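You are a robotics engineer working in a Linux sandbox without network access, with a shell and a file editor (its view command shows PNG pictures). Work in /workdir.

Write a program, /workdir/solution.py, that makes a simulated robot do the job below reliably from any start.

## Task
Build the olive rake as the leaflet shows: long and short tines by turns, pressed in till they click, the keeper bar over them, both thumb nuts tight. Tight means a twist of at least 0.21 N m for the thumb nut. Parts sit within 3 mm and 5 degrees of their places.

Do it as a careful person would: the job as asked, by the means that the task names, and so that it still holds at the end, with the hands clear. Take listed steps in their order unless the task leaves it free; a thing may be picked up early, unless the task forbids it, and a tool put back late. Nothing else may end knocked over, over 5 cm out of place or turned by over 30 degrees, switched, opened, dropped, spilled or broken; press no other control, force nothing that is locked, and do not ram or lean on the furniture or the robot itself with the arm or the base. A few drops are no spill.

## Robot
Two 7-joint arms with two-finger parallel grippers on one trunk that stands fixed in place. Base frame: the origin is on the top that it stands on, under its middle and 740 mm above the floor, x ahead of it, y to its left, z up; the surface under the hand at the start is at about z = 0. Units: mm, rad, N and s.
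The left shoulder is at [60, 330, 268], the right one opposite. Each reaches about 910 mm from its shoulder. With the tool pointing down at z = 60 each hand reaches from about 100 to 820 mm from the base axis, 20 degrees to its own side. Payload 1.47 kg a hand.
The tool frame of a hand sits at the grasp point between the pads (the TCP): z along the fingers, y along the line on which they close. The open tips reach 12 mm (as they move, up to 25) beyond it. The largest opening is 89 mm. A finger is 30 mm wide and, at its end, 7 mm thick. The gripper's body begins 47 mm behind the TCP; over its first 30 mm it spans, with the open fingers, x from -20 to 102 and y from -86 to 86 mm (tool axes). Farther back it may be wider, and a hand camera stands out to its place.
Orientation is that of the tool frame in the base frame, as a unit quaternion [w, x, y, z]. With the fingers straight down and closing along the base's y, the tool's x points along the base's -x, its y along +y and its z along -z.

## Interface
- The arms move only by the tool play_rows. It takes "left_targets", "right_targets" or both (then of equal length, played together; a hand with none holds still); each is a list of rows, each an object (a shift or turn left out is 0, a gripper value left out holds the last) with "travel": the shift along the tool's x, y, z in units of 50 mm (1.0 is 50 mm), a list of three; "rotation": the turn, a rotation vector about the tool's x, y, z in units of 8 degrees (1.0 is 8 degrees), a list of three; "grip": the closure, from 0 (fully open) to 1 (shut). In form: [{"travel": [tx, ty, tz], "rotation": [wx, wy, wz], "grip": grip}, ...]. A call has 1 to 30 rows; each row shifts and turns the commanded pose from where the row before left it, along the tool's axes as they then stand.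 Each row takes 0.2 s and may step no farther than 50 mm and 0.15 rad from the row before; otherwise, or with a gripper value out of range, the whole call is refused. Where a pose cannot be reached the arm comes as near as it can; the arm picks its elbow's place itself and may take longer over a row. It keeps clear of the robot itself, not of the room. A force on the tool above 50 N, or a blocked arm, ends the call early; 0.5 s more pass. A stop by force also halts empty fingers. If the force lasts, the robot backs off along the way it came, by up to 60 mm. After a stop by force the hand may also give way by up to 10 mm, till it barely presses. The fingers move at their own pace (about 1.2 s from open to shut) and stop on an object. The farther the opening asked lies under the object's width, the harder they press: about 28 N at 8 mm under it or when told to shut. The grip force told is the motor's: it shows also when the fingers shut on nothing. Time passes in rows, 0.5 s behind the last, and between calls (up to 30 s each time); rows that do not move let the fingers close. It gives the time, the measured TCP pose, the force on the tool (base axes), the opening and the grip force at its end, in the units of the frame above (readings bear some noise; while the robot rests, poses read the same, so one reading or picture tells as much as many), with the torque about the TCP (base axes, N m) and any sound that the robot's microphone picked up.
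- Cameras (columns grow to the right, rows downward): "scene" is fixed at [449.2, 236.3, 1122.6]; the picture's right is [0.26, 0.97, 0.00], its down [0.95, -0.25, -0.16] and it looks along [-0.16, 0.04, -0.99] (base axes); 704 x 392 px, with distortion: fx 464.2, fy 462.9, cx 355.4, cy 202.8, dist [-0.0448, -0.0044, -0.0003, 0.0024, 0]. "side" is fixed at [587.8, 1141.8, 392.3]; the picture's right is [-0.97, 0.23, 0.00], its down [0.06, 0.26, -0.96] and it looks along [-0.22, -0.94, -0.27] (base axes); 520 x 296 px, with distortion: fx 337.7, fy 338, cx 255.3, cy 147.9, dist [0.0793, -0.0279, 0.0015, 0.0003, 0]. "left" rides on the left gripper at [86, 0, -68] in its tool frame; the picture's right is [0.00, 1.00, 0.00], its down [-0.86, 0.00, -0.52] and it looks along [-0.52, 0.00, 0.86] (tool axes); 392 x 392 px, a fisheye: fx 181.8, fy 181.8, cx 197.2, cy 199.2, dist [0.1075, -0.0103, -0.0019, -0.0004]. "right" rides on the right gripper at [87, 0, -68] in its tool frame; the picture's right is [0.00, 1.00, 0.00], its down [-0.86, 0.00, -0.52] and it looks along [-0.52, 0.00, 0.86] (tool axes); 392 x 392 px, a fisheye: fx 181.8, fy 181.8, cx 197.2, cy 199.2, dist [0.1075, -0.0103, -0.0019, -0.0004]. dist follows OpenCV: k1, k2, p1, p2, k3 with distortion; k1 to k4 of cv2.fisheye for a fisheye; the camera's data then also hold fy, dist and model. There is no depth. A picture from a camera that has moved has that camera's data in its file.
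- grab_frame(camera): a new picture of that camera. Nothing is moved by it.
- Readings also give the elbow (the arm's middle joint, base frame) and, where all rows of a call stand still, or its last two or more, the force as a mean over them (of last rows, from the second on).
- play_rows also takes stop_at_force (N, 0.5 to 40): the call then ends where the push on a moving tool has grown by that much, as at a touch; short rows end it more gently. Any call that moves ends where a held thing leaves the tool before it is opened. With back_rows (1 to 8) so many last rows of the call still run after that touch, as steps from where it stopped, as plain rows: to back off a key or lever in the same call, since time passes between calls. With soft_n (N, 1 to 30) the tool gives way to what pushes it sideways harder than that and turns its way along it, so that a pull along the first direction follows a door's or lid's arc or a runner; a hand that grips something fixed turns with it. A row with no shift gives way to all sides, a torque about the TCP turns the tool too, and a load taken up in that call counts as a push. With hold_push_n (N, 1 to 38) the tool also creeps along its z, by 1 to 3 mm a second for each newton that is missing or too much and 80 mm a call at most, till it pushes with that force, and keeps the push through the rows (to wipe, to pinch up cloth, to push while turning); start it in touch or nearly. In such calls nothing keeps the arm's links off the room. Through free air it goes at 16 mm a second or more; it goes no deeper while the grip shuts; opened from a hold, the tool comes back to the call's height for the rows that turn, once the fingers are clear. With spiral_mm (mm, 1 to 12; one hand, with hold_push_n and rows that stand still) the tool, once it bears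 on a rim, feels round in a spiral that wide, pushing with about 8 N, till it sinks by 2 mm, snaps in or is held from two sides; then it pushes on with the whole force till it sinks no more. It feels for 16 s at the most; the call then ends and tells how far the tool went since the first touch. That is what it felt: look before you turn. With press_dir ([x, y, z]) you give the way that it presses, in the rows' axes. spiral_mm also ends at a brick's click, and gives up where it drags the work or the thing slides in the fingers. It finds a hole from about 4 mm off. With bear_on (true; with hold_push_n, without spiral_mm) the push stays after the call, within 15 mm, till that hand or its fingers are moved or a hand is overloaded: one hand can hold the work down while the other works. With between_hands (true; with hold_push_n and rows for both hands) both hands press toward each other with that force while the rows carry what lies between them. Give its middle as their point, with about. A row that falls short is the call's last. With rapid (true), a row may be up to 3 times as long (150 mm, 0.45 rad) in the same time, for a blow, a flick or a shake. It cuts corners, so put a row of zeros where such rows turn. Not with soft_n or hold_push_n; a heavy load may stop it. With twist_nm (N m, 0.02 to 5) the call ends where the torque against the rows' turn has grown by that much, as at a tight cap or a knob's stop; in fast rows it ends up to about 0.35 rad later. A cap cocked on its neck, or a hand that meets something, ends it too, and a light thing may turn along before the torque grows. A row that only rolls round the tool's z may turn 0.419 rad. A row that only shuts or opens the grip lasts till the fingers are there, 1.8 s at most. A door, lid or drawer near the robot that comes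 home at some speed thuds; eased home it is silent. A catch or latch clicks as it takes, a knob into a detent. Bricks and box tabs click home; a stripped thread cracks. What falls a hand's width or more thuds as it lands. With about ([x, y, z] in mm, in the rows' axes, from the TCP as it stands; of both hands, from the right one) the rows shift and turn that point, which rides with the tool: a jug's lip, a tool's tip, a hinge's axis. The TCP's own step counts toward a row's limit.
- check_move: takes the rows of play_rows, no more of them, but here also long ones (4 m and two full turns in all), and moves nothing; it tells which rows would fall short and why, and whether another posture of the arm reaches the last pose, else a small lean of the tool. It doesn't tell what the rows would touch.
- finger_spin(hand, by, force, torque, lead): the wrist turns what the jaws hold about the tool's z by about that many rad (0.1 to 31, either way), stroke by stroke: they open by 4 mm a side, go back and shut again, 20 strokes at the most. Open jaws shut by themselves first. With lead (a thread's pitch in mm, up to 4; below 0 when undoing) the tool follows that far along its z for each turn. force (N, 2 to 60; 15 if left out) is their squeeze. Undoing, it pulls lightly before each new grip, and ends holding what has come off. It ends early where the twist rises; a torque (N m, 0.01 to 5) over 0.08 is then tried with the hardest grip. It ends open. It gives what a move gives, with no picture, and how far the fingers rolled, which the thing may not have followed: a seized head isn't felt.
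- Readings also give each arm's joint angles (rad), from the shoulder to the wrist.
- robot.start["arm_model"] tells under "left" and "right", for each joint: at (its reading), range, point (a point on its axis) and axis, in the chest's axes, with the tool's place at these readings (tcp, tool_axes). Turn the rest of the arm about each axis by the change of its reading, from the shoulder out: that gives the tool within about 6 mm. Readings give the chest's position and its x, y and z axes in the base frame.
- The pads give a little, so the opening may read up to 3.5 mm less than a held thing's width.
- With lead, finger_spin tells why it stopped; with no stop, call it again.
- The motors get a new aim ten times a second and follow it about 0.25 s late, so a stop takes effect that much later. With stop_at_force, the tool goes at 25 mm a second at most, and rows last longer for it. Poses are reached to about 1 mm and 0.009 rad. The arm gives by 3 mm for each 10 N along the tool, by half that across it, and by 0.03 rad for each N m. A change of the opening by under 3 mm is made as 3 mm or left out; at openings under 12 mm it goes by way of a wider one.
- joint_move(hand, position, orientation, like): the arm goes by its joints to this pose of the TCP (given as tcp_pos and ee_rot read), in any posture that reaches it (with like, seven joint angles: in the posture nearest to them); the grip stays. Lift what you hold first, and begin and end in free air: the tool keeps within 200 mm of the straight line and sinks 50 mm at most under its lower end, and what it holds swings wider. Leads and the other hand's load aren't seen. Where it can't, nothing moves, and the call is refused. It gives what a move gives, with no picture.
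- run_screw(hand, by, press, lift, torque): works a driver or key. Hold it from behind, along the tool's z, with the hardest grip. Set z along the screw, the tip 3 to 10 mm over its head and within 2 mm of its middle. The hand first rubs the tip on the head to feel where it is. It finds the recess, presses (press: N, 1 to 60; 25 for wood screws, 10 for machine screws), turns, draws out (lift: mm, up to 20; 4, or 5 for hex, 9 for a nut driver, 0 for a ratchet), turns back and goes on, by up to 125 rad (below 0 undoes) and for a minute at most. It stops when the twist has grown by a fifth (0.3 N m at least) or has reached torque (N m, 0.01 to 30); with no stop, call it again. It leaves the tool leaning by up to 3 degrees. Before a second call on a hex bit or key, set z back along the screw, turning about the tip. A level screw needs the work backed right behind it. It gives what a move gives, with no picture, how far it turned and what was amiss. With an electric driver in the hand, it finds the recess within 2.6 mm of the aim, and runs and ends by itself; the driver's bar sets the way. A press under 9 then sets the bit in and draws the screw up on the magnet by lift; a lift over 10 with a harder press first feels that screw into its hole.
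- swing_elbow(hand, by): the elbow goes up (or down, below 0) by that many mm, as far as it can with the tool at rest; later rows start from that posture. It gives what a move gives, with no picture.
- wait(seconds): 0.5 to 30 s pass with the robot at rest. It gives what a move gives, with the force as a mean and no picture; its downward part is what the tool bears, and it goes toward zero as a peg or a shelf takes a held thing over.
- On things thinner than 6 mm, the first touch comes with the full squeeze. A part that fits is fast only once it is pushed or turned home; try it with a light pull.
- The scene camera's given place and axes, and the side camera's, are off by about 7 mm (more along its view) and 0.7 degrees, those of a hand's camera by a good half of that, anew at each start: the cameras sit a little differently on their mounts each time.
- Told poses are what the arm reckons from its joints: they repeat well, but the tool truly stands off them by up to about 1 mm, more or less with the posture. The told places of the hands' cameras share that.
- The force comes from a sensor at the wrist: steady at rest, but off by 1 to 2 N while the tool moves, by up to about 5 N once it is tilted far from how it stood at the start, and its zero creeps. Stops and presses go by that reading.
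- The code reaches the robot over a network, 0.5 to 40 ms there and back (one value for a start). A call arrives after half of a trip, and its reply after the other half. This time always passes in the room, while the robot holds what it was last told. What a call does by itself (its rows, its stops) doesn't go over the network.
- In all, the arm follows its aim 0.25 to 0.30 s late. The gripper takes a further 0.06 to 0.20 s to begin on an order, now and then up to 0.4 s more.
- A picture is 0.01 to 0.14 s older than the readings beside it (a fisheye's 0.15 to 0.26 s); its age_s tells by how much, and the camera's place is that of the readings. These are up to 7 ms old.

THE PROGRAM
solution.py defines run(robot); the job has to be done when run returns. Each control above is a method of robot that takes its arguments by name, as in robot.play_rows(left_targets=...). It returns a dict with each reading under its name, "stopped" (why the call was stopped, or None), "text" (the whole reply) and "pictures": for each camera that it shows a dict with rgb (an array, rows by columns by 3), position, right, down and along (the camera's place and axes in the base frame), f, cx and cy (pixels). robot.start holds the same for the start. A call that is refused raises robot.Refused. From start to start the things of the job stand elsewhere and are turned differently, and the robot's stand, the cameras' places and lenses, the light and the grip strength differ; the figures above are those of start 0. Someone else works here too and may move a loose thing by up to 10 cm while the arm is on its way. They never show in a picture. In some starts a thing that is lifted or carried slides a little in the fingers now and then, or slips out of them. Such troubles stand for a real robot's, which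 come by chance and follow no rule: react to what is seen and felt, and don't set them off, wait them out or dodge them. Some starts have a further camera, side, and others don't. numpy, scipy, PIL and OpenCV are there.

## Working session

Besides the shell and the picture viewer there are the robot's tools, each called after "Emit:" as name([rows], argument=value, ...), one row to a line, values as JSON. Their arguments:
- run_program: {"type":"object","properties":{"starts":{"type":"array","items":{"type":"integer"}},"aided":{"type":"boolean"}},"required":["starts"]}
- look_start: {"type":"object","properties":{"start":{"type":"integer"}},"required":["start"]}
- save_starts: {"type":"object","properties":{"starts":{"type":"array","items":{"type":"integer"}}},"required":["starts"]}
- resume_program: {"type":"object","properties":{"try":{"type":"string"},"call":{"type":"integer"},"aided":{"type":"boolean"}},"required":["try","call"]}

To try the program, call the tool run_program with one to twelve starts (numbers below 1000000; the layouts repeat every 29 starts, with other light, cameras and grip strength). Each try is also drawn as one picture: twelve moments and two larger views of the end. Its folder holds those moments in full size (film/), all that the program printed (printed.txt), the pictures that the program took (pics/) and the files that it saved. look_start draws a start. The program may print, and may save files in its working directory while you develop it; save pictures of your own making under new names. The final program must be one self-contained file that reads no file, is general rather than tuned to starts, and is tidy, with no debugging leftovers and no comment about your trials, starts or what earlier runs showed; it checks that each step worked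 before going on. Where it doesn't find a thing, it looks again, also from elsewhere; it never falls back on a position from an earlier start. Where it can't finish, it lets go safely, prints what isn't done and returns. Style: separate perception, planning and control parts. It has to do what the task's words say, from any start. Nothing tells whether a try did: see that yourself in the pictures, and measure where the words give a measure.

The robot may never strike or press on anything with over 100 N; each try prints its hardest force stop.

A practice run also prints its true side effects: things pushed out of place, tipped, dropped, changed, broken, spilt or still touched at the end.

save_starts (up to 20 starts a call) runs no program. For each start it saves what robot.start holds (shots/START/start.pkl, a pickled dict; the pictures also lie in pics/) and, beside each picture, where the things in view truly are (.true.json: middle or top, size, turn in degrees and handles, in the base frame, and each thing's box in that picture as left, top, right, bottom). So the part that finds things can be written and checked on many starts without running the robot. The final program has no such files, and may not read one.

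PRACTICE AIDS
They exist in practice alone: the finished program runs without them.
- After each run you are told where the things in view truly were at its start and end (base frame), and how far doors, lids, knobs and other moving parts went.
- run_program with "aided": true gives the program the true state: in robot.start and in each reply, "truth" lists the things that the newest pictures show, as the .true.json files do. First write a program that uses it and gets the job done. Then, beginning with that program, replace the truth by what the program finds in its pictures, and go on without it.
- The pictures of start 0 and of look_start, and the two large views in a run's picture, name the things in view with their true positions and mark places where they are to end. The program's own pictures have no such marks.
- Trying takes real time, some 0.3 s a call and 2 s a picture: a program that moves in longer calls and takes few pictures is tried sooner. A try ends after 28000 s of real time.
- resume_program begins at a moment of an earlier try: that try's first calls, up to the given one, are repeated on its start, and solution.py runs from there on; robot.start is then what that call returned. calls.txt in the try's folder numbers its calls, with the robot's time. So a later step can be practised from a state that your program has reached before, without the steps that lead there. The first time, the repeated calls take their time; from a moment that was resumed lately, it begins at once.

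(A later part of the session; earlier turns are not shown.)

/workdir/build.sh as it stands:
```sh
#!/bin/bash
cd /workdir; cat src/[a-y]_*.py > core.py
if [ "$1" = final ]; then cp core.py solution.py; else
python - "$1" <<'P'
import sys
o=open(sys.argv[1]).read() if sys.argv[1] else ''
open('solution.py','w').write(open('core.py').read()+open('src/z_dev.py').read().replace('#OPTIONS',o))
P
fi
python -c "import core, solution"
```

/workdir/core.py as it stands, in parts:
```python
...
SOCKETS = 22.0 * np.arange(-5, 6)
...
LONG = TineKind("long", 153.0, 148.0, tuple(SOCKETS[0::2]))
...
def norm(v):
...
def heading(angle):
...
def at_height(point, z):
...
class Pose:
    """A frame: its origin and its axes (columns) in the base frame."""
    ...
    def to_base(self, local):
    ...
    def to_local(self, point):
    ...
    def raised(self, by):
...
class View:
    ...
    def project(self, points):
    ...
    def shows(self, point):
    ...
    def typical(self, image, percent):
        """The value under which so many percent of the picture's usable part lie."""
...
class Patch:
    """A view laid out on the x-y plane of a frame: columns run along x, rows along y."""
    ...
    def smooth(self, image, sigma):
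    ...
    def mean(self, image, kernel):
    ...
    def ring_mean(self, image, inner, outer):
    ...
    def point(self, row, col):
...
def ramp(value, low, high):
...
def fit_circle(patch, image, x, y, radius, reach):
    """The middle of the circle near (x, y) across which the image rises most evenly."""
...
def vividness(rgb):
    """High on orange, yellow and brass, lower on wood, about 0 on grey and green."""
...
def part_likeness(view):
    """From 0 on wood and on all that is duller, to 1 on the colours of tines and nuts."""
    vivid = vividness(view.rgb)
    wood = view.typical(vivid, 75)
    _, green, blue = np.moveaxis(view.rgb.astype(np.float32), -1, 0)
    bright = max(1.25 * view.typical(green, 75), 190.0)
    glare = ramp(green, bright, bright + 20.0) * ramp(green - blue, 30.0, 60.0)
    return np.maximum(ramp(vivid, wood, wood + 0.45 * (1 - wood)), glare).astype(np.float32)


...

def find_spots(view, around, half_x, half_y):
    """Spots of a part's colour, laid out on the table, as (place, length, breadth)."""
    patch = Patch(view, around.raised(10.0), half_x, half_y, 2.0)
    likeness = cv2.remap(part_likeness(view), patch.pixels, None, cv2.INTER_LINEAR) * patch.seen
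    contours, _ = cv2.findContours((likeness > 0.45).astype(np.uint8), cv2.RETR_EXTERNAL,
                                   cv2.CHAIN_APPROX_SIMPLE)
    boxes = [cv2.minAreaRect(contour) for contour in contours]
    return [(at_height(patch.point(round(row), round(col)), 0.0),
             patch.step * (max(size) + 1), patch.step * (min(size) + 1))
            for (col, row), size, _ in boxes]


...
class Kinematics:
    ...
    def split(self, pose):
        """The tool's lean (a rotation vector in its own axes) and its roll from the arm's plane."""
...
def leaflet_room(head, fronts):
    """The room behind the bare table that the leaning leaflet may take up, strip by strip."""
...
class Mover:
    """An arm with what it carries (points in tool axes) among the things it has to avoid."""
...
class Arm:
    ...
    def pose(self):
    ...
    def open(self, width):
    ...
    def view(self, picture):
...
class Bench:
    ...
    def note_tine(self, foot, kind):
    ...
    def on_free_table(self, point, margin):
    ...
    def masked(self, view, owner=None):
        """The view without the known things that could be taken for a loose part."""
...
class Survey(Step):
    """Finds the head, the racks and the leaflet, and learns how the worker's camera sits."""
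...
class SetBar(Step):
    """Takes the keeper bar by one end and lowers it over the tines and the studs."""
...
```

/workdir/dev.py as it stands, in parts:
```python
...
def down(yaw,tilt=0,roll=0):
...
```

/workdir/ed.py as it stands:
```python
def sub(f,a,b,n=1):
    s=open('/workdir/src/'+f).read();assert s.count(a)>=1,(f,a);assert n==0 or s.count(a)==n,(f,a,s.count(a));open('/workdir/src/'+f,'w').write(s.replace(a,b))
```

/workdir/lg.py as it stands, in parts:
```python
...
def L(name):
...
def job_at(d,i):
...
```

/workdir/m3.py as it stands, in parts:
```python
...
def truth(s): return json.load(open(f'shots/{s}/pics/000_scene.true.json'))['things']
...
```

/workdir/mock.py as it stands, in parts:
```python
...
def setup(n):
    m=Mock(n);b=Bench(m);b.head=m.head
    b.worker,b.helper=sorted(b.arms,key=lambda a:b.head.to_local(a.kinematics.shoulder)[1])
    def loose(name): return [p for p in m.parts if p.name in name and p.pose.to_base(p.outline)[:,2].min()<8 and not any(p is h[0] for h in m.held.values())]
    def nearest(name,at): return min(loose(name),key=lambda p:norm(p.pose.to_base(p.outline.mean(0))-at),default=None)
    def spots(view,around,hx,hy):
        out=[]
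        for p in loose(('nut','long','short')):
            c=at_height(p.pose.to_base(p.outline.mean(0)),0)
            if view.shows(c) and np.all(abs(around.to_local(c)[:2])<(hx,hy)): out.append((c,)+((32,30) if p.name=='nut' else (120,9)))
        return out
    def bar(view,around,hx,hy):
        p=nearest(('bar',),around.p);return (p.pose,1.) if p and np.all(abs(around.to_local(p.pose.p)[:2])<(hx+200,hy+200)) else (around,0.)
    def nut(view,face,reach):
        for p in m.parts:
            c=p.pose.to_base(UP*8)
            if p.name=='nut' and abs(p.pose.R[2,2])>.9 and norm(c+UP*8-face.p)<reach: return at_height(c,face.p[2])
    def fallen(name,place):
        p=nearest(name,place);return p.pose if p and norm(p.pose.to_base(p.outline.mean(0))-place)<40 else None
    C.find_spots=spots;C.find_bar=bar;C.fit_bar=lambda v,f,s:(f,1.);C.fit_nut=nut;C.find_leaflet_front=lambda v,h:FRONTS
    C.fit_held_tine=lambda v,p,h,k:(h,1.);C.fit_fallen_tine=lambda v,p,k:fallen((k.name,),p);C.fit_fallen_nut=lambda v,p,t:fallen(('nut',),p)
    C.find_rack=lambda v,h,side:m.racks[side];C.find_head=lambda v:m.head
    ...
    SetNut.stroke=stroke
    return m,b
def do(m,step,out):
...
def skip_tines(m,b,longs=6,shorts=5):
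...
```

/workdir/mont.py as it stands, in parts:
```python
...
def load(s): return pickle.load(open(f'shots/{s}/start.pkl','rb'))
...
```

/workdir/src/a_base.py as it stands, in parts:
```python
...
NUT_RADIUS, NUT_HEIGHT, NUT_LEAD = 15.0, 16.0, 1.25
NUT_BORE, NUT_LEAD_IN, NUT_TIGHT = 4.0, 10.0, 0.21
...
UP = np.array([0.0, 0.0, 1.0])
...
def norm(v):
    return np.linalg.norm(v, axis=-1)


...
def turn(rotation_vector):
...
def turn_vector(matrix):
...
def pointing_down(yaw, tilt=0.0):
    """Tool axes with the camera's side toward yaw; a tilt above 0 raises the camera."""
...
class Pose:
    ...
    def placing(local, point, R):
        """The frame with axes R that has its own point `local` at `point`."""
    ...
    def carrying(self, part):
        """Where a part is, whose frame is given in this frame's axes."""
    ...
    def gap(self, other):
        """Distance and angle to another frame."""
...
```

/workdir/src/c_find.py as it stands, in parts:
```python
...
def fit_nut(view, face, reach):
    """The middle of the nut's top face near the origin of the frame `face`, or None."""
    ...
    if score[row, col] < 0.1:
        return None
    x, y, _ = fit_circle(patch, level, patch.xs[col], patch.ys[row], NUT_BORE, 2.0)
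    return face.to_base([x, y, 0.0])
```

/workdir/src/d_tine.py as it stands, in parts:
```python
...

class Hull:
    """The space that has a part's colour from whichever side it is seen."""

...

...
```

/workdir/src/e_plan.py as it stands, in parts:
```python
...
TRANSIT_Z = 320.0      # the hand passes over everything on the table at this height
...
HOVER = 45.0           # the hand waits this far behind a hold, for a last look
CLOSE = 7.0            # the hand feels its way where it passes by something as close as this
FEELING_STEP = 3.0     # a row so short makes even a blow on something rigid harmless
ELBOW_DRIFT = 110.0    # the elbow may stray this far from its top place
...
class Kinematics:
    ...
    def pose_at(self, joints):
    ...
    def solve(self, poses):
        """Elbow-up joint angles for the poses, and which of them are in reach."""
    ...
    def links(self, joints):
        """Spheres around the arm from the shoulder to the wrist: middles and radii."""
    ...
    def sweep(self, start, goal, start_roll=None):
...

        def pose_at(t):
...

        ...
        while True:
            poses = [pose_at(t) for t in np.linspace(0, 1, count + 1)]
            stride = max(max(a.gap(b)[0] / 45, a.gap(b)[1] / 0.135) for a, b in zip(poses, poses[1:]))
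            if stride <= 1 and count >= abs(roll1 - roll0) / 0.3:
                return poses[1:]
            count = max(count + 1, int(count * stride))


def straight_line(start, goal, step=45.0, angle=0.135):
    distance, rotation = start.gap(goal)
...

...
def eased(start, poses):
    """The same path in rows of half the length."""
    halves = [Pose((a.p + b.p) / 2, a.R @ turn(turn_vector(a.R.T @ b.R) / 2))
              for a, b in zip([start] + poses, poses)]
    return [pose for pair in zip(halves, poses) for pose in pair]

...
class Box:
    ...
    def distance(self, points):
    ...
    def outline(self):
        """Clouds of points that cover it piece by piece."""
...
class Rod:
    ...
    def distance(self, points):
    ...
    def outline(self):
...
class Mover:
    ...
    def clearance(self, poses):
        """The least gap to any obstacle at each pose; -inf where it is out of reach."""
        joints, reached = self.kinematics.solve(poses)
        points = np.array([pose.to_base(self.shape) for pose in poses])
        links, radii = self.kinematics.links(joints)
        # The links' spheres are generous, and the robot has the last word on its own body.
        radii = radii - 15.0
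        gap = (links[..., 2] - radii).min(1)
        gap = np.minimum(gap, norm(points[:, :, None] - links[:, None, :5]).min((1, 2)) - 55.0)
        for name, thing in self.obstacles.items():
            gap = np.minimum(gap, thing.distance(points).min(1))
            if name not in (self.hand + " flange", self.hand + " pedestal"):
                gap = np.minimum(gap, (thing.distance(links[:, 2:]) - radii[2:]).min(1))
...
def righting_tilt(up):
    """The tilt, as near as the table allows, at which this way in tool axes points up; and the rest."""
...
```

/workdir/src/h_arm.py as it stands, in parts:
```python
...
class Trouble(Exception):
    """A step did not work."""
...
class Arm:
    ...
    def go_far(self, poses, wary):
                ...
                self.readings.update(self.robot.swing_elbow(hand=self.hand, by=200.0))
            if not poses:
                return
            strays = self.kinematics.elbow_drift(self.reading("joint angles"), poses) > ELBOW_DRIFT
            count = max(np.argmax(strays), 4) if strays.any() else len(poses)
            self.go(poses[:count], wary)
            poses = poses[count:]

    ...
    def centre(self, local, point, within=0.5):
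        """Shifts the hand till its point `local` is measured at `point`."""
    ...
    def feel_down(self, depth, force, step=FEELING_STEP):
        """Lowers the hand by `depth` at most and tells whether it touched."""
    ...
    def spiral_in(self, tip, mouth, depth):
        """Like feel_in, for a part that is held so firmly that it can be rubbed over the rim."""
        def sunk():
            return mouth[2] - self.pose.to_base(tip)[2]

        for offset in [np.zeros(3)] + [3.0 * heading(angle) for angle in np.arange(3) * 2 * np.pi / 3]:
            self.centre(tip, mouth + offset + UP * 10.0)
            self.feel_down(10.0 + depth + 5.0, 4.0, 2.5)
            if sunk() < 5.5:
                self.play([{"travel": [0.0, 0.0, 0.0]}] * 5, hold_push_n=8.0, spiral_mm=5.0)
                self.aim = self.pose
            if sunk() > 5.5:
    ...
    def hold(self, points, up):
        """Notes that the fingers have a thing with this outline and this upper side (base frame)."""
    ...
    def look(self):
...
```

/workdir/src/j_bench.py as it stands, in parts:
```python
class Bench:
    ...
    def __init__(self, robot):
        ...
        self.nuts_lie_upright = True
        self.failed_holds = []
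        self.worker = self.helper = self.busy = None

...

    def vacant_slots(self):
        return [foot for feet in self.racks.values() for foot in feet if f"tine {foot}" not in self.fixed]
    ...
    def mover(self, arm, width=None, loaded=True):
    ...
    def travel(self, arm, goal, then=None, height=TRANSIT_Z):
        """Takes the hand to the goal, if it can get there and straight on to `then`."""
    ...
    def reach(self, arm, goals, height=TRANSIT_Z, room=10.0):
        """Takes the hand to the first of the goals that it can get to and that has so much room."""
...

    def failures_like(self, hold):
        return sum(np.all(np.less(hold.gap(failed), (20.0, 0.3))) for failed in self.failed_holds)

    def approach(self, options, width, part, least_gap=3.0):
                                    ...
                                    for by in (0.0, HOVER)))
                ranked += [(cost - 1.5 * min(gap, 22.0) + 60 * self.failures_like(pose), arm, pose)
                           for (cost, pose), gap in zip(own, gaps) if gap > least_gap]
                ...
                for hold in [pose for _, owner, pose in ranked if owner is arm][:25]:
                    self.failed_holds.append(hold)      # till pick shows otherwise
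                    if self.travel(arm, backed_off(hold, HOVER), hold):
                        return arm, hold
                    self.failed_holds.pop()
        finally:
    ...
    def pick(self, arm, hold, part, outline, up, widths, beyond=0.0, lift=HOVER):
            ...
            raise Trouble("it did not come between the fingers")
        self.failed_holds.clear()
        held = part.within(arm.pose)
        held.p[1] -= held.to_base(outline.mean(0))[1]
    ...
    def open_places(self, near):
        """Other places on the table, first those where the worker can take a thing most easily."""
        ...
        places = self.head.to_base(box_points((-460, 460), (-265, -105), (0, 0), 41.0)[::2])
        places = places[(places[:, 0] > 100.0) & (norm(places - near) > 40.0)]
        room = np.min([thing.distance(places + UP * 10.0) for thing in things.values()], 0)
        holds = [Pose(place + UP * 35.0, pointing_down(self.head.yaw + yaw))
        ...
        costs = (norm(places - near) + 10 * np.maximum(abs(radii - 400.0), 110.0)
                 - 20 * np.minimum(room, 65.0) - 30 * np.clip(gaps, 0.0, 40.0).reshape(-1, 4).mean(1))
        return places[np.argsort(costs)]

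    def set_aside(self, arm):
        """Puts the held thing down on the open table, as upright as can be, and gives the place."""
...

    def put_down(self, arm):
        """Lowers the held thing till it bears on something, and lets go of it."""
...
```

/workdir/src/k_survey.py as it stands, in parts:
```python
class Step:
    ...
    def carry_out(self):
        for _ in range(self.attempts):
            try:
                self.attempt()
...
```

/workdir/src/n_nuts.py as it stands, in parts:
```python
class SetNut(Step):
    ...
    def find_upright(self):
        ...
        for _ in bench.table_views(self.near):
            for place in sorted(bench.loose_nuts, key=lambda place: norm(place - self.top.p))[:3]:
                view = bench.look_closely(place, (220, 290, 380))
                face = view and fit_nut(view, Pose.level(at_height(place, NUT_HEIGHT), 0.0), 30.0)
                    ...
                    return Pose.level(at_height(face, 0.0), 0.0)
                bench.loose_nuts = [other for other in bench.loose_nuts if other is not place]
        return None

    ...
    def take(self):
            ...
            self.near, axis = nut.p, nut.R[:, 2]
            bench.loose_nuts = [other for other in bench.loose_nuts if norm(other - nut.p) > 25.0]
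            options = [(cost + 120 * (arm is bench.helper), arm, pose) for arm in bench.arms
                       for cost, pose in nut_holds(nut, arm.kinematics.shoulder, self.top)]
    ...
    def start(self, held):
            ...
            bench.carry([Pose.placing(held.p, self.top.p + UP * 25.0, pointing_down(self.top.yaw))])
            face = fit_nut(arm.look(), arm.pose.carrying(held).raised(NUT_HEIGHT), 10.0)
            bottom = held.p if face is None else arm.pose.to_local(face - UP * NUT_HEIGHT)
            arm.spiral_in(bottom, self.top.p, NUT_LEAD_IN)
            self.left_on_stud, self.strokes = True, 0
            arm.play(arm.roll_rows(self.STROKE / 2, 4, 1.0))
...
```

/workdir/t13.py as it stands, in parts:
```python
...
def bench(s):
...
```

View /workdir/v/out.png

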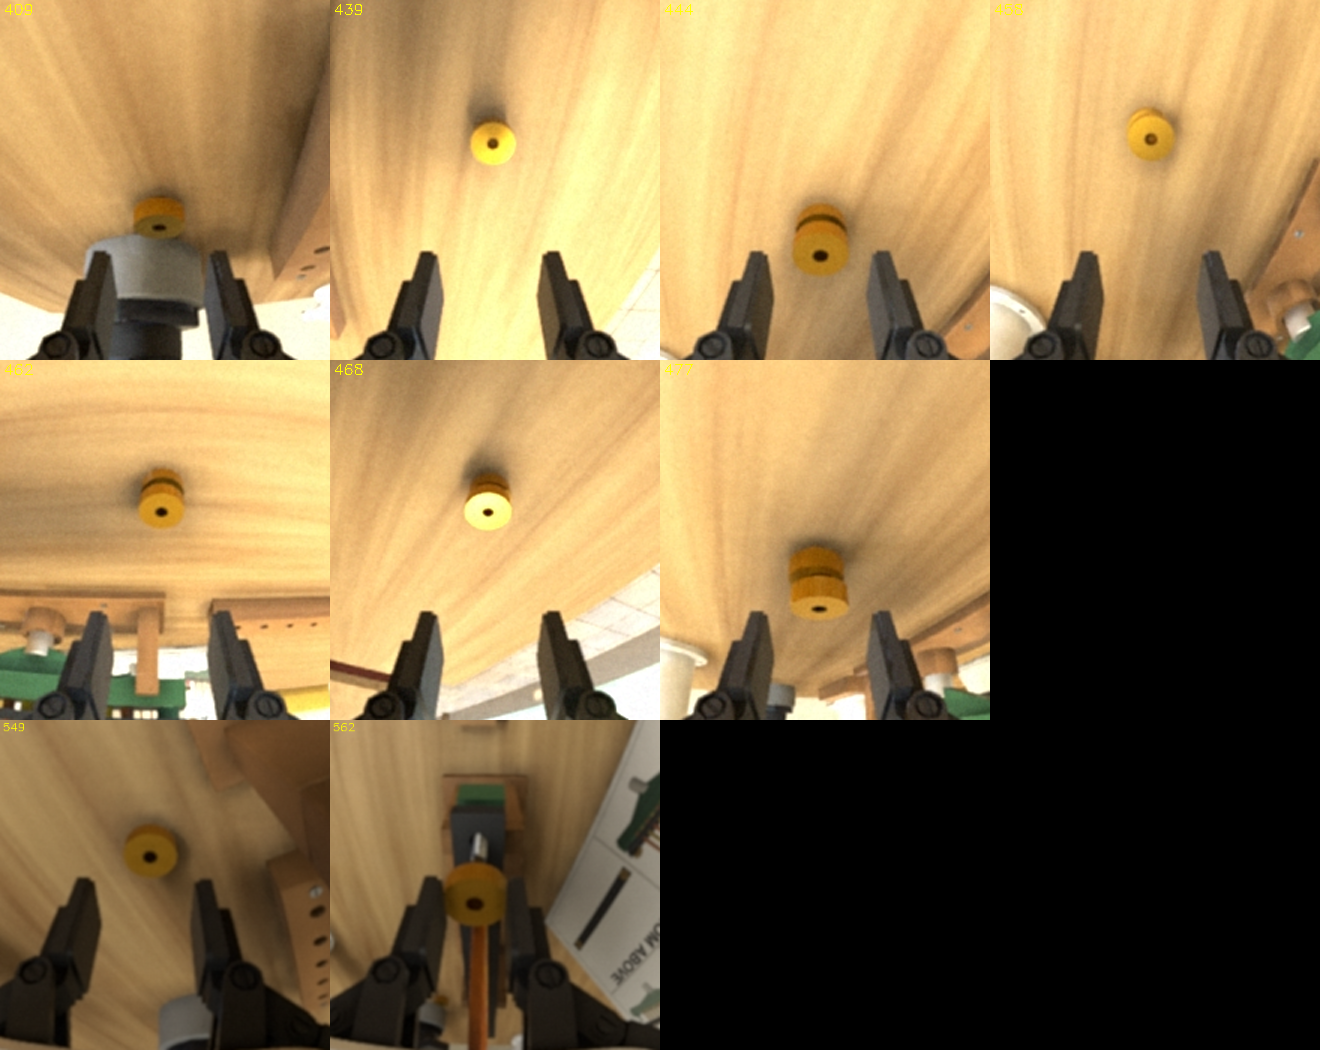

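```bash
cd /workdir && python lv.py 028_start24 362 404 all | grep -v allows | cut -c1-100 | awk '{k=$2} k!=p||/>|S$|S /{print} {p=k}'; python - <<'E'
from lg import *
from core import *
d=L('028_start24')
for i,e in enumerate(d['log']):
    if e['call']=='grab_frame' and 385<i<402:
        j=job_at(d,i);v=j.worker.view(e['pictures'][j.worker.hand]);P=Pose(j.head.to_base([-140,-185,0]),j.head.R)
        print(i+1,[(j.head.to_local(p).round()[:2],round(l),round(b)) for p,l,b in find_spots(v,P,300,300) if l>12],v.project(P.p))
        cv2.imwrite(f'v/s{i+1}.png',np.hstack([v.rgb[:,:,::-1],cv2.cvtColor((part_likeness(v)*255).astype(np.uint8),cv2.COLOR_GRAY2BGR)]))
E
ls v/s*.png
```

```text
363 go_far/look_at left 200.0  49.9 -122.3 194.4 w 45.6  
366 look/look_at left  w None  
   > fit_nut [  85.5 -121.2   16. ]
367 open/approach 1  114.2 -133.2 145.7 w 41.6  
369 go_far/approach 8  75.4 -117.4 74.5 w 41.6  
371 look/take left  w None  
   > fit_nut [  86.1 -120.9   16. ]
372 creep/pick 10 12.0  81.9 -120.5 48.2 w 41.6  
373 centre/pick 1  82.8 -119.5 48.4 w 41.6  
374 pick/take 6 5.0  87.0 -121.5 30.8 w 41.6  
375 shut/pick 1  87.0 -121.5 30.8 w 27.6  
376 pick/take 3  86.6 -121.1 38.5 w 27.6  
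379 go_far/set_aside 30  -69.2 -158.6 89.9 w 27.6  
382 feel_down/put_down 17 3.0  -142.0 -184.2 30.7 w 27.6 S 
383 open/put_down 1  -142.8 -185.1 30.4 w 41.2  
384 put_down/set_aside 3  -130.9 -184.5 89.4 w 41.2  
386 go_far/look_at 12  -127.1 -183.7 320.1 w 41.2  
389 look/look_at left  w None  
391 go_far/look_at 12  44.1 -69.6 319.1 w 41.2  
403 look/look_at left  w None  
   > fit_nut [ 316.2 -107.9   16. ]
389 [(array([-46., 101.]), 30, 22), (array([-116.,  101.]), 34, 19), (array([-152.,  101.]), 34, 17), (array([ 60., 101.]), 34, 21), (array([ 24., 103.]), 35, 22), (array([-12.,  99.]), 32, 20), (array([-80., 101.]), 33, 19), (array([-208.,  -15.]), 14, 6), (array([-144., -181.]), 14, 8)] [196.46 145.66]
v/s389.png
v/scene0.png
v/scene1.png
v/scene2.png
v/scene3.png
v/scene4.png
```

View /workdir/v/s389.png

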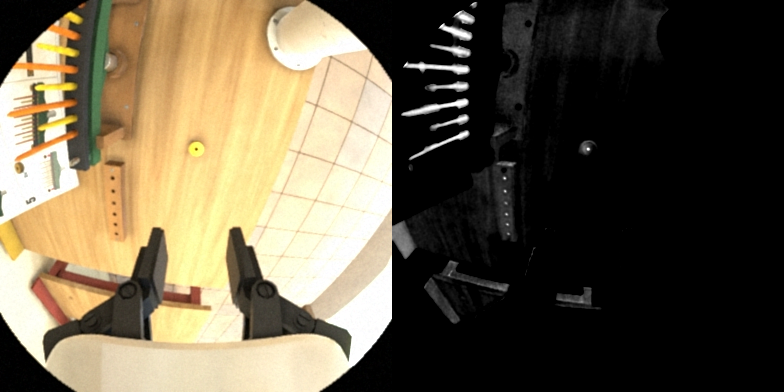

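```bash
cd /workdir && cat > t35.py <<'E'
from lg import *
from core import *
import m3,sys
old=C.part_likeness
def new(view):
    vivid = vividness(view.rgb)
    wood = view.typical(vivid, 75)
    red, green, blue = np.moveaxis(cv2.GaussianBlur(view.rgb.astype(np.float32), (0, 0), 0.6), -1, 0)
    yellow = (green - blue) / (green + blue + 25.0)
    usual = view.typical(yellow, 75)
    bright = max(1.25 * view.typical(green, 75), 190.0)
    glare = np.maximum(ramp(green, bright, bright + 20.0) * ramp(green - blue, 30.0, 60.0),
                       ramp(red, 200.0, 230.0) * ramp(yellow, usual + 0.04, usual + 0.16))
    return np.maximum(ramp(vivid, wood, wood + 0.45 * (1 - wood)), glare).astype(np.float32)
tot={k:np.zeros(3,int) for k in'on'}
for f in sorted(glob.glob('runs/02[3-8]*/log.pkl')):
    d=pickle.load(open(f,'rb'));s=int(f.split('start')[1].split('/')[0])
    if d['head'] is None: continue
    row={k:np.zeros(3,int) for k in'on'}
    for i,e in enumerate(d['log']):
        if e['call']!='grab_frame' or 'look_at' not in e['stack']: continue
        tr=e.get('truth') or (m3.truth(s) if 'nut' not in e['step'] else None)
        if not tr: continue
        j=job_at(d,i);v=j.worker.view(e['pictures'][j.worker.hand])
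        for u in SOCKETS: j.note_tine(j.head.to_base([u,0,100]),LONG)
        for sd in(-1,1):
            for k in range(6): j.note_tine(j.head.to_base([sd*(238+34*k),-10,12]),LONG)
        j.fixed.update(leaflet_room(j.head,d['fronts']));v=j.masked(v,j.worker)
        P=Pose(at_height(v.position,0),j.head.R)
        nuts=[np.array(t['centre']) for t in tr if 'nut' in t['name'] and t['centre'][2]<30]
        vis=[p for p in nuts if np.all(abs(P.to_local(p)[:2])<270) and all(v.shows(p+20*heading(a)) for a in range(6)) and j.head.to_local(p)[1]<-70 and j.on_free_table(p,25)]
        for k,fn in(('o',old),('n',new)):
            C.part_likeness=fn;sp=[p for p,l,b in find_spots(v,P,300,300) if 24<l<56 and b>17 and j.on_free_table(p,5)]
            row[k]+=[len(vis),sum(not any(norm((p-q)[:2])<22 for q in sp) for p in vis),sum(not any(norm((p-q)[:2])<25 for p in nuts) for q in sp)]
    print(f[5:16],row['o'],row['n'],flush=True)
    for k in'on': tot[k]+=row[k]
print(tot)
E
export OMP_NUM_THREADS=1; timeout 570 python t35.py
```

```text
023_start1/ [13  0  1] [13  0  1]
023_start3/ [39  0  3] [39  0  3]
023_start4/ [13  1  3] [13  0  3]
023_start6/ [63  0  0] [63  0  0]
024_start1/ [45  0  0] [45  0  0]
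024_start3/ [9 0 5] [9 0 6]
024_start4/ [91 11  1] [91 11  1]
024_start6/ [102   0   3] [102   0   3]
025_start10 [5 0 6] [5 0 6]
025_start2/ [25  0  4] [25  0  4]
025_start21 [6 1 2] [6 0 2]
025_start7/ [97  0  0] [97  0  0]
026_start11 [57  0 41] [57  0 43]
026_start12 [31  4  2] [31  4  2]
026_start13 [48  5  0] [48  5  0]
026_start14 [89  1 14] [89  1 14]
026_start15 [217  77   0] [217  77   0]
026_start16 [65  0 15] [65  0 15]
026_start18 [53  0  3] [53  0  3]
026_start9/ [53 20  0] [53 19  0]
027_start0/ [0 0 0] [0 0 0]
028_start17 [2 0 0] [2 0 0]
028_start19 [1 0 0] [1 0 0]
028_start20 [0 0 0] [0 0 0]
028_start22 [13  0  1] [13  0  1]
028_start23 [18  0  0] [18  0  0]
028_start24 [0 0 0] [0 0 0]
028_start25 [7 0 0] [7 0 0]
028_start26 [2 0 0] [2 0 0]
{'o': array([1164,  120,  104]), 'n': array([1164,  117,  107])}
```

```bash
cd /workdir && python - <<'E'
import re
s=open('t35.py').read()
s=s.replace("runs/02[3-8]*/log.pkl","runs/02[46]_start*/log.pkl").replace("tot={","ims=[]\ntot={")
s=s.replace("    if d['head'] is None: continue","    if s not in(4,9,15,13,12): continue")
s=s.replace("    print(f[5:16],row","    print(f[5:16],row").replace("            row[k]+=","""            for p in vis:
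                if k=='n' and not any(norm((p-q)[:2])<22 for q in sp) and np.random.rand()<(.08 if s==15 else .4):
                    c,r=v.project(p).astype(int);a=np.pad(v.rgb[:,:,::-1],((30,30),(30,30),(0,0)))[r:r+60,c:c+60];b=np.pad((new(v)*255).astype(np.uint8),30)[r:r+60,c:c+60]
                    im=cv2.resize(np.hstack([a,np.dstack([b]*3)]),None,fx=2,fy=2);cv2.putText(im,f'{s} {i+1} {j.head.to_local(p)[:2].round()}',(2,10),0,.35,(255,255,0));ims.append(im)
            row[k]+=""")
s+="\nims=ims[:25];ims+=[ims[0]*0]*(-len(ims)%5);cv2.imwrite('v/out.png',np.vstack([np.hstack(ims[i:i+5]) for i in range(0,len(ims),5)]))"
open('t36.py','w').write(s)
E
OMP_NUM_THREADS=1 python t36.py | tail -1
```

```text
{'o': array([440, 117,   3]), 'n': array([440, 116,   3])}
```

View /workdir/v/out.png

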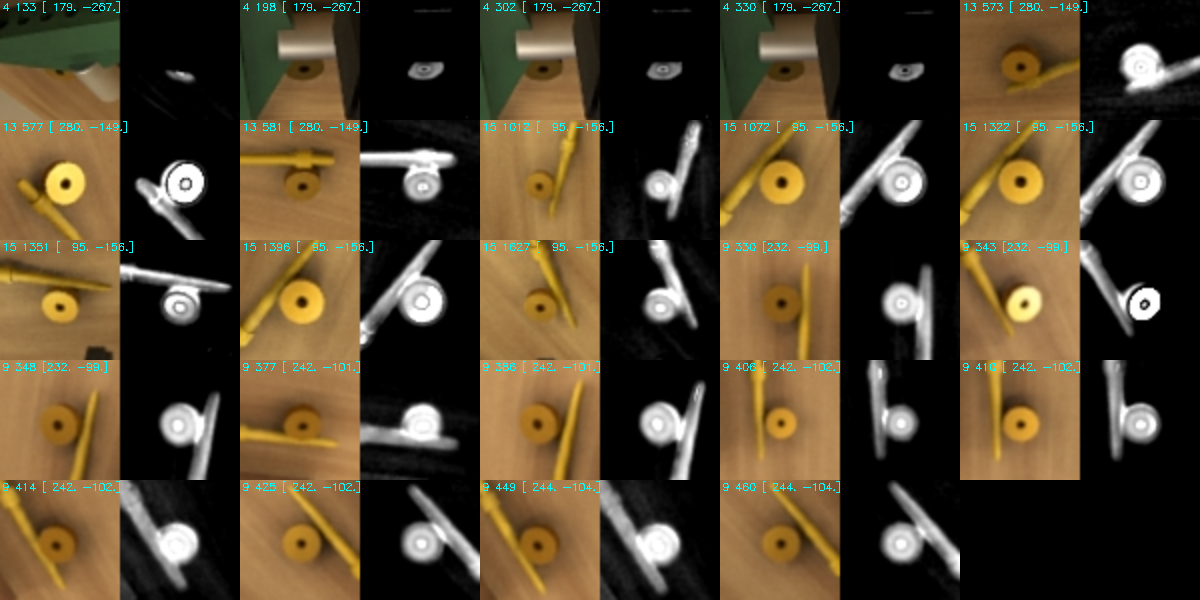

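```bash
cd /workdir && cat > /tmp/e.py <<'E'
from ed import *
# perception
sub('d_tine.py','''    _, green, blue = np.moveaxis(view.rgb.astype(np.float32), -1, 0)
    bright = max(1.25 * view.typical(green, 75), 190.0)
    glare = ramp(green, bright, bright + 20.0) * ramp(green - blue, 30.0, 60.0)
''','''    red, green, blue = np.moveaxis(view.rgb.astype(np.float32), -1, 0)
    bright = max(1.25 * view.typical(green, 75), 190.0)
    yellow = cv2.GaussianBlur((green - blue) / (green + blue + 25.0), (0, 0), 0.6)
    glare = np.maximum(ramp(green, bright, bright + 20.0) * ramp(green - blue, 30.0, 60.0),
                       ramp(red, 200.0, 230.0) * ramp(yellow - view.typical(yellow, 75), 0.04, 0.16))
''')
sub('d_tine.py','''def find_spots(view, around, half_x, half_y):
    """Spots of a part's colour, laid out on the table, as (place, length, breadth)."""
''','''def find_spots(view, around, half_x, half_y, thinnest=2.0):
    """Spots of a part's colour, laid out on the table, as (place, length, breadth)."""
''')
sub('d_tine.py','''    contours, _ = cv2.findContours((likeness > 0.45).astype(np.uint8), cv2.RETR_EXTERNAL,
                                   cv2.CHAIN_APPROX_SIMPLE)
''','''    disc = cv2.getStructuringElement(cv2.MORPH_ELLIPSE, (round(thinnest / patch.step),) * 2)
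    spots = cv2.morphologyEx((likeness > 0.45).astype(np.uint8), cv2.MORPH_OPEN, disc)
    contours, _ = cv2.findContours(spots, cv2.RETR_EXTERNAL, cv2.CHAIN_APPROX_SIMPLE)
''')
sub('j_bench.py','find_spots(view, around, half_x, half_y)\n','find_spots(view, around, half_x, half_y, 18.0)\n')
E
PYTHONPATH=.:$PYTHONPATH python /tmp/e.py && ./build.sh && sed -i "s/for k,fn in(('o',old),('n',new)):/for k,fn in(('o',14.),('n',18.)):/; s/C.part_likeness=fn;sp=\[p for p,l,b in find_spots(v,P,300,300)/sp=[p for p,l,b in find_spots(v,P,300,300,fn)/" t35.py && OMP_NUM_THREADS=1 python t35.py | awk '{print}' | tail -30 | grep -v "\[0 0 0\]"; cat > /tmp/t.py <<'E'
from lg import *
from core import *
d=L('028_start24');i=388;e=d['log'][i]
j=job_at(d,i);v=j.worker.view(e['pictures'][j.worker.hand]);P=Pose(j.head.to_base([-140,-185,0]),j.head.R)
print([(j.head.to_local(p).round()[:2],round(l),round(b)) for p,l,b in find_spots(v,P,300,300,18) if l>12])
E
PYTHONPATH=.:$PYTHONPATH python /tmp/t.py
```

```text
023_start1/ [13  0  0] [13  0  2]
023_start3/ [39  1  9] [39  1  3]
023_start4/ [13  2  3] [13  3  1]
023_start6/ [63  1  1] [63  1  0]
024_start1/ [45  1  0] [45  9  0]
024_start3/ [ 9  3 10] [ 9  5 11]
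024_start4/ [91 41  0] [91 58  0]
024_start6/ [102   3   1] [102  20   0]
025_start10 [5 1 1] [5 2 8]
025_start2/ [25  2  2] [25  4  3]
025_start21 [6 1 2] [6 1 2]
025_start7/ [97  0  0] [97 20  0]
026_start11 [57  5 47] [57  7 49]
026_start12 [31  3  1] [31  3  2]
026_start13 [48  0  5] [48  4  1]
026_start14 [89  8 26] [89 12  7]
026_start15 [217  20  25] [217  11  38]
026_start16 [65 14 18] [65 16 11]
026_start18 [53  0 10] [53  0  0]
026_start9/ [53 22  1] [53 17  1]
028_start17 [2 0 2] [2 0 0]
028_start19 [1 0 0] [1 0 0]
028_start22 [13  1  4] [13  2  1]
028_start23 [18  2  2] [18  3  0]
028_start25 [7 1 0] [7 1 0]
028_start26 [2 0 0] [2 0 0]
{'o': array([1164,  132,  170]), 'n': array([1164,  200,  140])}
[(array([ 26., 107.]), 22, 20), (array([-10., 107.]), 20, 18), (array([-46., 107.]), 20, 18), (array([-82., 107.]), 20, 18), (array([-116.,  103.]), 21, 18), (array([ 60., 105.]), 24, 20), (array([-144., -181.]), 30, 28)]
```

```bash
cd /workdir && cat > /tmp/e.py <<'E'
from ed import *
s=open('src/d_tine.py').read()
a=s.index('def find_spots');b=s.index('class Hull')
s=s[:a]+'''def part_mask(view, around, half_x, half_y):
    """The view laid out on the table, and where it has a part's colour."""
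    patch = Patch(view, around.raised(10.0), half_x, half_y, 2.0)
    likeness = cv2.remap(part_likeness(view), patch.pixels, None, cv2.INTER_LINEAR) * patch.seen
    return patch, (likeness > 0.45).astype(np.uint8)


def find_spots(view, around, half_x, half_y):
    """Spots of a part's colour, as (place, length, breadth)."""
    patch, mask = part_mask(view, around, half_x, half_y)
    contours, _ = cv2.findContours(mask, cv2.RETR_EXTERNAL, cv2.CHAIN_APPROX_SIMPLE)
    boxes = [cv2.minAreaRect(contour) for contour in contours]
    return [(at_height(patch.point(round(row), round(col)), 0.0),
             patch.step * (max(size) + 1), patch.step * (min(size) + 1))
            for (col, row), size, _ in boxes]


def find_round_spots(view, around, half_x, half_y, least=0.62):
    """The places of spots as big as a nut, also of those that a tine lies against."""
    patch, mask = part_mask(view, around, half_x, half_y)
    score = patch.smooth(patch.ring_mean(mask, 5.0, 13.0) - patch.ring_mean(mask, 22.0, 28.0), 2.0)
    peaks = (score > least) & (score == cv2.dilate(score, np.ones((25, 25))))
    return [at_height(patch.point(row, col), 0.0) for row, col in np.argwhere(peaks)]


'''+s[b:]
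open('src/d_tine.py','w').write(s)
sub('j_bench.py','''        nuts = [place for place, length, breadth in find_spots(view, around, half_x, half_y, 18.0)
                if 24.0 < length < 56.0 and breadth > 17.0 and self.on_free_table(place, 5.0)]
''','''        nuts = [place for place in find_round_spots(view, around, half_x, half_y)
                if self.on_free_table(place, 5.0)]
''')
E
PYTHONPATH=.:$PYTHONPATH python /tmp/e.py && ./build.sh && sed -i "s/for k,fn in(('o',14.),('n',18.)):/for k,fn in(('o',.52),('n',.62)):/; s/sp=\[p for p,l,b in find_spots(v,P,300,300,fn) if 24<l<56 and b>17 and /sp=[p for p in find_round_spots(v,P,300,300,fn) if /" t35.py && OMP_NUM_THREADS=1 python t35.py | awk '{print}' | tail -30 | grep -v "\[0 0 0\]"
```

```text
023_start1/ [13  0  3] [13  0  1]
023_start3/ [39  0 11] [39  0  2]
023_start4/ [13  0  4] [13  0  4]
023_start6/ [63  0  0] [63  0  0]
024_start1/ [45  0  1] [45  0  0]
024_start3/ [ 9  0 25] [ 9  0 10]
024_start4/ [91 14  5] [91 27  4]
024_start6/ [102   0   3] [102   2   1]
025_start10 [ 5  0 16] [5 1 9]
025_start2/ [25  0  5] [25  0  3]
025_start21 [6 0 2] [6 0 2]
025_start7/ [97  0  0] [97  0  0]
026_start11 [57  0 48] [57  1 25]
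026_start12 [31  0  2] [31  0  2]
026_start13 [48  0  7] [48  0  2]
026_start14 [89  1 44] [89  2 13]
026_start15 [217   0  57] [217   0  13]
026_start16 [65  0 30] [65  3 18]
026_start18 [53  0  2] [53  0  0]
026_start9/ [53  0  7] [53  1  1]
028_start17 [2 0 0] [2 0 0]
028_start19 [1 0 0] [1 0 0]
028_start22 [13  0  5] [13  1  2]
028_start23 [18  0  0] [18  0  0]
028_start25 [7 0 1] [7 0 0]
028_start26 [2 0 0] [2 0 0]
{'o': array([1164,   15,  278]), 'n': array([1164,   38,  112])}
```

```bash
cd /workdir && cat > /tmp/e.py <<'E'
from ed import *
sub('d_tine.py','def find_round_spots(view, around, half_x, half_y, least=0.62):','def find_round_spots(view, around, half_x, half_y):')
sub('d_tine.py','(score > least)','(score > 0.58)')
s=open('mock.py').read()
s=s.replace("C.find_spots=spots;","C.find_spots=spots;C.find_round_spots=lambda *a:[s[0] for s in spots(*a) if s[1]==32];")
open('mock.py','w').write(s)
E
PYTHONPATH=.:$PYTHONPATH python /tmp/e.py && ./build.sh && cat > mock5.py <<'E'
from mock import *
import cProfile,pstats
m,b=setup(22);out=[];do(m,Survey(b),out);skip_tines(m,b)
p=[p for p in m.parts if p.name=='bar'][0];p.pose=Pose(b.head.to_base([-366.7,-241.4,0]),p.pose.R)
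st=SetBar(b);st.attempts=1
n=[0];cl=Mover.clearance
def c(self,poses): n[0]+=1;return cl(self,poses)
Mover.clearance=c
import signal
def h(*a): raise KeyboardInterrupt
signal.signal(signal.SIGALRM,h);signal.alarm(100)
pr=cProfile.Profile();pr.enable()
try: do(m,st,out)
except KeyboardInterrupt: pass
pr.disable();print(out,n,b.head.to_local(b.worker.pose.p));pstats.Stats(pr).sort_stats('cumtime').print_stats('core',22)
E
OMP_NUM_THREADS=1 python mock5.py | cut -c1-130 | grep -v '^$'
```

```text
['75'] [1542] [-542.55 -232.18   79.7 ]
         40980927 function calls (40904128 primitive calls) in 100.001 seconds
   Ordered by: cumulative time
   List reduced from 326 to 209 due to restriction <'core'>
   List reduced from 209 to 22 due to restriction <22>
   ncalls  tottime  percall  cumtime  percall filename:lineno(function)
        1    0.000    0.000  100.001  100.001 /workdir/core.py:1731(carry_out)
       19    0.002    0.000   98.828    5.201 /workdir/core.py:1462(take_route)
       17    0.000    0.000   89.176    5.246 /workdir/core.py:1470(travel)
       20    0.038    0.002   88.353    4.418 /workdir/core.py:1012(routes)
     1474    0.037    0.000   76.508    0.052 /workdir/core.py:982(least_gap)
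     1542    1.741    0.001   75.722    0.049 /workdir/core.py:966(clearance)
        1    0.000    0.000   73.087   73.087 /workdir/core.py:1704(free_hand)
        1    0.006    0.006   73.066   73.066 /workdir/core.py:1682(set_aside)
       17    0.000    0.000   72.633    4.273 /workdir/core.py:1693(<genexpr>)
    70410    3.641    0.000   30.731    0.000 /workdir/core.py:888(distance)
        1    0.000    0.000   26.913   26.913 /workdir/core.py:1995(attempt)
   642300    0.573    0.000   26.340    0.000 /workdir/core.py:69(norm)
   105400   10.900    0.000   23.265    0.000 /workdir/core.py:901(distance)
      847    0.002    0.000   22.232    0.026 /workdir/core.py:985(is_clear)
     3237    0.239    0.000   20.775    0.006 /workdir/core.py:808(sweep)
        1    0.000    0.000   20.209   20.209 /workdir/core.py:2043(lower)
        1    0.000    0.000   20.209   20.209 /workdir/core.py:1482(carry)
      111    0.018    0.000   15.674    0.141 /workdir/core.py:998(ways_up)
   194128    3.274    0.000   14.077    0.000 /workdir/core.py:93(turn_vector)
    85529    0.110    0.000   12.384    0.000 /workdir/core.py:829(<genexpr>)
   153593    0.497    0.000   12.336    0.000 /workdir/core.py:146(gap)
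```

```bash
cd /workdir && cat > /tmp/e.py <<'E'
from ed import *
sub('a_base.py','''    return np.linalg.norm(v, axis=-1)
''','''    return np.sqrt(np.einsum("...i,...i", v, v))
''')
sub('e_plan.py','''        """The least gap to any obstacle at each pose; -inf where it is out of reach."""
        joints, reached = self.kinematics.solve(poses)
        points = np.array([pose.to_base(self.shape) for pose in poses])
''','''        """The least gap to any obstacle at each pose, up to AMPLE; -inf where it is out of reach."""
        joints, reached = self.kinematics.solve(poses)
        points = np.array([pose.to_base(self.shape) for pose in poses])
        middles, size = points.mean(1), norm(self.shape - self.shape.mean(0)).max()
''')
sub('e_plan.py','''        gap = (links[..., 2] - radii).min(1)
''','''        gap = np.minimum((links[..., 2] - radii).min(1), AMPLE)
''')
sub('e_plan.py','''            gap = np.minimum(gap, thing.distance(points).min(1))
''','''            near = thing.distance(middles) - size < gap
            if near.any():
                gap[near] = np.minimum(gap[near], thing.distance(points[near]).min(1))
''')
sub('e_plan.py','''FEELING_STEP =''','''AMPLE = 40.0           # a gap this wide is as good as any wider one
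FEELING_STEP =''')
sub('j_bench.py','np.clip(gaps, 0.0, 40.0)','np.maximum(gaps, 0.0)')
sub('e_plan.py','''            poses = [pose_at(t) for t in np.linspace(0, 1, count + 1)]
            stride = max(max(a.gap(b)[0] / 45, a.gap(b)[1] / 0.135) for a, b in zip(poses, poses[1:]))
''','''            poses = [pose_at(t) for t in np.linspace(0, 1, count + 1)]
            shifts, turns = steps_between(poses)
            stride = max(norm(shifts).max() / 45, norm(turns).max() / 0.135)
''')
sub('e_plan.py','''def straight_line(''','''def steps_between(poses):
    """The shift (base axes) and the turn (its own axes) from each pose to the next."""
    p, R = np.array([pose.p for pose in poses]), np.array([pose.R for pose in poses])
    return np.diff(p, axis=0), turn_vector(R[:-1].transpose(0, 2, 1) @ R[1:])


def straight_line(''')
sub('e_plan.py','''    halves = [Pose((a.p + b.p) / 2, a.R @ turn(turn_vector(a.R.T @ b.R) / 2))
              for a, b in zip([start] + poses, poses)]
''','''    if not poses:
        return []
    shifts, turns = steps_between([start] + poses)
    halves = [Pose(pose.p + shift / 2, pose.R @ R)
              for pose, shift, R in zip([start] + poses, shifts, turn(turns / 2))]
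''')
# holds that did not get the step done
sub('j_bench.py','''        self.failed_holds = []
''','''        self.tried_holds = []       # those of the step at hand
        self.put_aside = []         # where things were put down that still lie there
''')
sub('j_bench.py','''    def failures_like(self, hold):
        return sum(np.all(np.less(hold.gap(failed), (20.0, 0.3))) for failed in self.failed_holds)
''','''    def times_tried(self, hold):
        return sum(np.all(np.less(hold.gap(tried), (35.0, 0.3))) for tried in self.tried_holds)
''')
sub('j_bench.py','self.failures_like(pose)','self.times_tried(pose)')
sub('j_bench.py','''                    self.failed_holds.append(hold)      # till pick shows otherwise
''','''                    self.tried_holds.append(hold)
''')
sub('j_bench.py','self.failed_holds.pop()','self.tried_holds.pop()')
sub('j_bench.py','''        self.failed_holds.clear()
''','''        middle = part.to_base(outline.mean(0))
        self.put_aside = [place for place in self.put_aside if norm(place - middle) > 60.0]
''')
sub('k_survey.py','''        for _ in range(self.attempts):
''','''        self.bench.tried_holds.clear()
        for _ in range(self.attempts):
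''')
sub('j_bench.py','''        places = places[(places[:, 0] > 100.0) & (norm(places - near) > 40.0)]
''','''        vacant = norm(places[:, None] - np.array([near] + self.put_aside)).min(1) > 50.0
        places = places[vacant & (places[:, 0] > 100.0)]
''')
s=open('src/j_bench.py').read()
a=s.index('    def set_aside');b=s.index('    def put_down')
s=s[:a]+'''    def resting_poses(self, arm):
        """Poses, the best first, in which the held thing lies on the open table, as upright as can be."""
        middle, tilt = arm.load.mean(0), righting_tilt(arm.load_up)[0]
        places = self.open_places(at_height(arm.pose.to_base(middle), 0.0))
        for chosen, share, yaws in itertools.product((places[:12], places[12:]), (1.0, 0.75, 0.0),
                                                     [(0, 180), (-90, 90, -45, 45, -135, 135)]):
            rests = [Pose.placing(middle, place, pointing_down(self.head.yaw + yaw, share * tilt))
                     for place in chosen for yaw in np.radians(yaws)]
            rests = [rest.raised(-rest.to_base(arm.load)[:, 2].min()) for rest in rests]
            gaps = self.mover(arm).clearance([rest.raised(15.0) for rest in rests])
            yield from itertools.islice(itertools.compress(rests, gaps > 20.0), 4)

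    def set_aside(self, arm):
        """Puts the held thing down on the open table and gives the place."""
        for rest in itertools.islice(self.resting_poses(arm), 16):
            if any(self.travel(arm, rest.raised(HOVER), rest.raised(2.0), z) for z in (90.0, TRANSIT_Z)):
                self.put_aside.append(at_height(rest.to_base(arm.load.mean(0)), 0.0))
                self.put_down(arm)
                return self.put_aside[-1]
        raise Trouble("there is no room to put it down")

'''+s[b:]
open('src/j_bench.py','w').write(s)
sub('n_nuts.py','''            for place in sorted(bench.loose_nuts, key=lambda place: norm(place - self.top.p))[:3]:
''','''            places = sorted(bench.loose_nuts, key=lambda place: norm(place - self.top.p))[:3]
            for place in bench.put_aside[-1:] + places:
''')
sub('n_nuts.py','''                bench.loose_nuts = [other for other in bench.loose_nuts if other is not place]
''','''                bench.forget_place(place)
''')
sub('n_nuts.py','''            bench.loose_nuts = [other for other in bench.loose_nuts if norm(other - nut.p) > 25.0]
''','''            bench.forget_place(nut.p)
''')
sub('j_bench.py','''    def vacant_slots(self):''','''    def forget_place(self, place):
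        """Notes that no nut is to be avoided or looked for at this place."""
        self.loose_nuts = [other for other in self.loose_nuts if norm(other - place) > 25.0]

    def vacant_slots(self):''')
# a nut that has slid down in the fingers
sub('h_arm.py','''        def sunk():
            return mouth[2] - self.pose.to_base(tip)[2]

        for offset in [np.zeros(3)] + [3.0 * heading(angle) for angle in np.arange(3) * 2 * np.pi / 3]:
            self.centre(tip, mouth + offset + UP * 10.0)
            self.feel_down(10.0 + depth + 5.0, 4.0, 2.5)
''','''        def sunk():
            return mouth[2] - self.pose.to_base(tip)[2]

        for offset in [np.zeros(3)] + [3.0 * heading(angle) for angle in np.arange(3) * 2 * np.pi / 3]:
            self.centre(tip, mouth + offset + UP * 10.0)
            self.feel_down(10.0 + depth + 5.0, 4.0, 2.5)
            if sunk() < 0.0:        # it hangs lower than was thought
                tip = tip + sunk() * UP @ self.pose.R
''')
sub('n_nuts.py','''            face = fit_nut(arm.look(), arm.pose.carrying(held).raised(NUT_HEIGHT), 10.0)
            bottom = held.p if face is None else arm.pose.to_local(face - UP * NUT_HEIGHT)
            arm.spiral_in(bottom, self.top.p, NUT_LEAD_IN)
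''','''            bottom = fit_held_nut(arm.look(), arm.pose.carrying(held))
            arm.spiral_in(arm.pose.to_local(bottom), self.top.p, NUT_LEAD_IN)
''')
sub('c_find.py','''    x, y, _ = fit_circle(patch, level, patch.xs[col], patch.ys[row], NUT_BORE, 2.0)
    return face.to_base([x, y, 0.0])
''','''    x, y, _ = fit_circle(patch, level, patch.xs[col], patch.ys[row], NUT_BORE, 2.0)
    return face.to_base([x, y, 0.0])


def fit_held_nut(view, nut):
    """Where the hub of a held nut ends. If it is seen far off its frame, it has slid down."""
    face = fit_nut(view, nut.raised(NUT_HEIGHT), 12.0)
    if face is None:
        return nut.p
    sight, off = face - view.position, (nut.p - face)[:2]
    if norm(off) > 2.5:
        face = face + sight * np.clip(off @ sight[:2] / (sight[:2] @ sight[:2]), 0.0, 0.15)
    return face - UP * NUT_HEIGHT
''')
E
PYTHONPATH=.:$PYTHONPATH python /tmp/e.py && ./build.sh && sed -i 's/st.attempts=1/st.attempts=4/; s/alarm(100)/alarm(300)/' mock5.py && OMP_NUM_THREADS=1 python mock5.py | cut -c1-130 | grep -v '^$'
```

```text
['75', "194/s29/cpu116['w[ 180. -265.]']['there is no way to carry it ']"] [3808] [-166.38    0.    320.  ]
         66214679 function calls (66212977 primitive calls) in 117.955 seconds
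   Ordered by: cumulative time
   List reduced from 372 to 245 due to restriction <'core'>
   List reduced from 245 to 22 due to restriction <22>
   ncalls  tottime  percall  cumtime  percall filename:lineno(function)
        1    0.000    0.000  117.955  117.955 /workdir/core.py:1770(carry_out)
       48    0.004    0.000  115.554    2.407 /workdir/core.py:1494(take_route)
       45    0.001    0.000  110.092    2.446 /workdir/core.py:1502(travel)
       55    0.095    0.002  108.513    1.973 /workdir/core.py:1037(routes)
        2    0.000    0.000  101.688   50.844 /workdir/core.py:1728(set_aside)
       51    0.000    0.000  101.096    1.982 /workdir/core.py:1731(<genexpr>)
        1    0.000    0.000   96.765   96.765 /workdir/core.py:1743(free_hand)
     3808    5.536    0.001   88.863    0.023 /workdir/core.py:988(clearance)
     3657    0.079    0.000   87.888    0.024 /workdir/core.py:1007(least_gap)
     3870    0.313    0.000   27.469    0.007 /workdir/core.py:766(solve)
   214480    4.159    0.000   27.166    0.000 /workdir/core.py:910(distance)
     8255    0.566    0.000   24.541    0.003 /workdir/core.py:820(sweep)
     2024    0.004    0.000   22.189    0.011 /workdir/core.py:1010(is_clear)
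        2    0.000    0.000   21.190   10.595 /workdir/core.py:2035(attempt)
      303    0.032    0.000   20.283    0.067 /workdir/core.py:1023(ways_up)
   319609   11.963    0.000   18.975    0.000 /workdir/core.py:923(distance)
   219080    1.228    0.000   17.896    0.000 /workdir/core.py:830(pose_at)
    28306    1.490    0.000   16.741    0.001 /workdir/core.py:780(improve)
   222400    0.784    0.000   16.498    0.000 /workdir/core.py:817(join)
   224411    1.219    0.000   14.510    0.000 /workdir/core.py:97(pointing_down)
```

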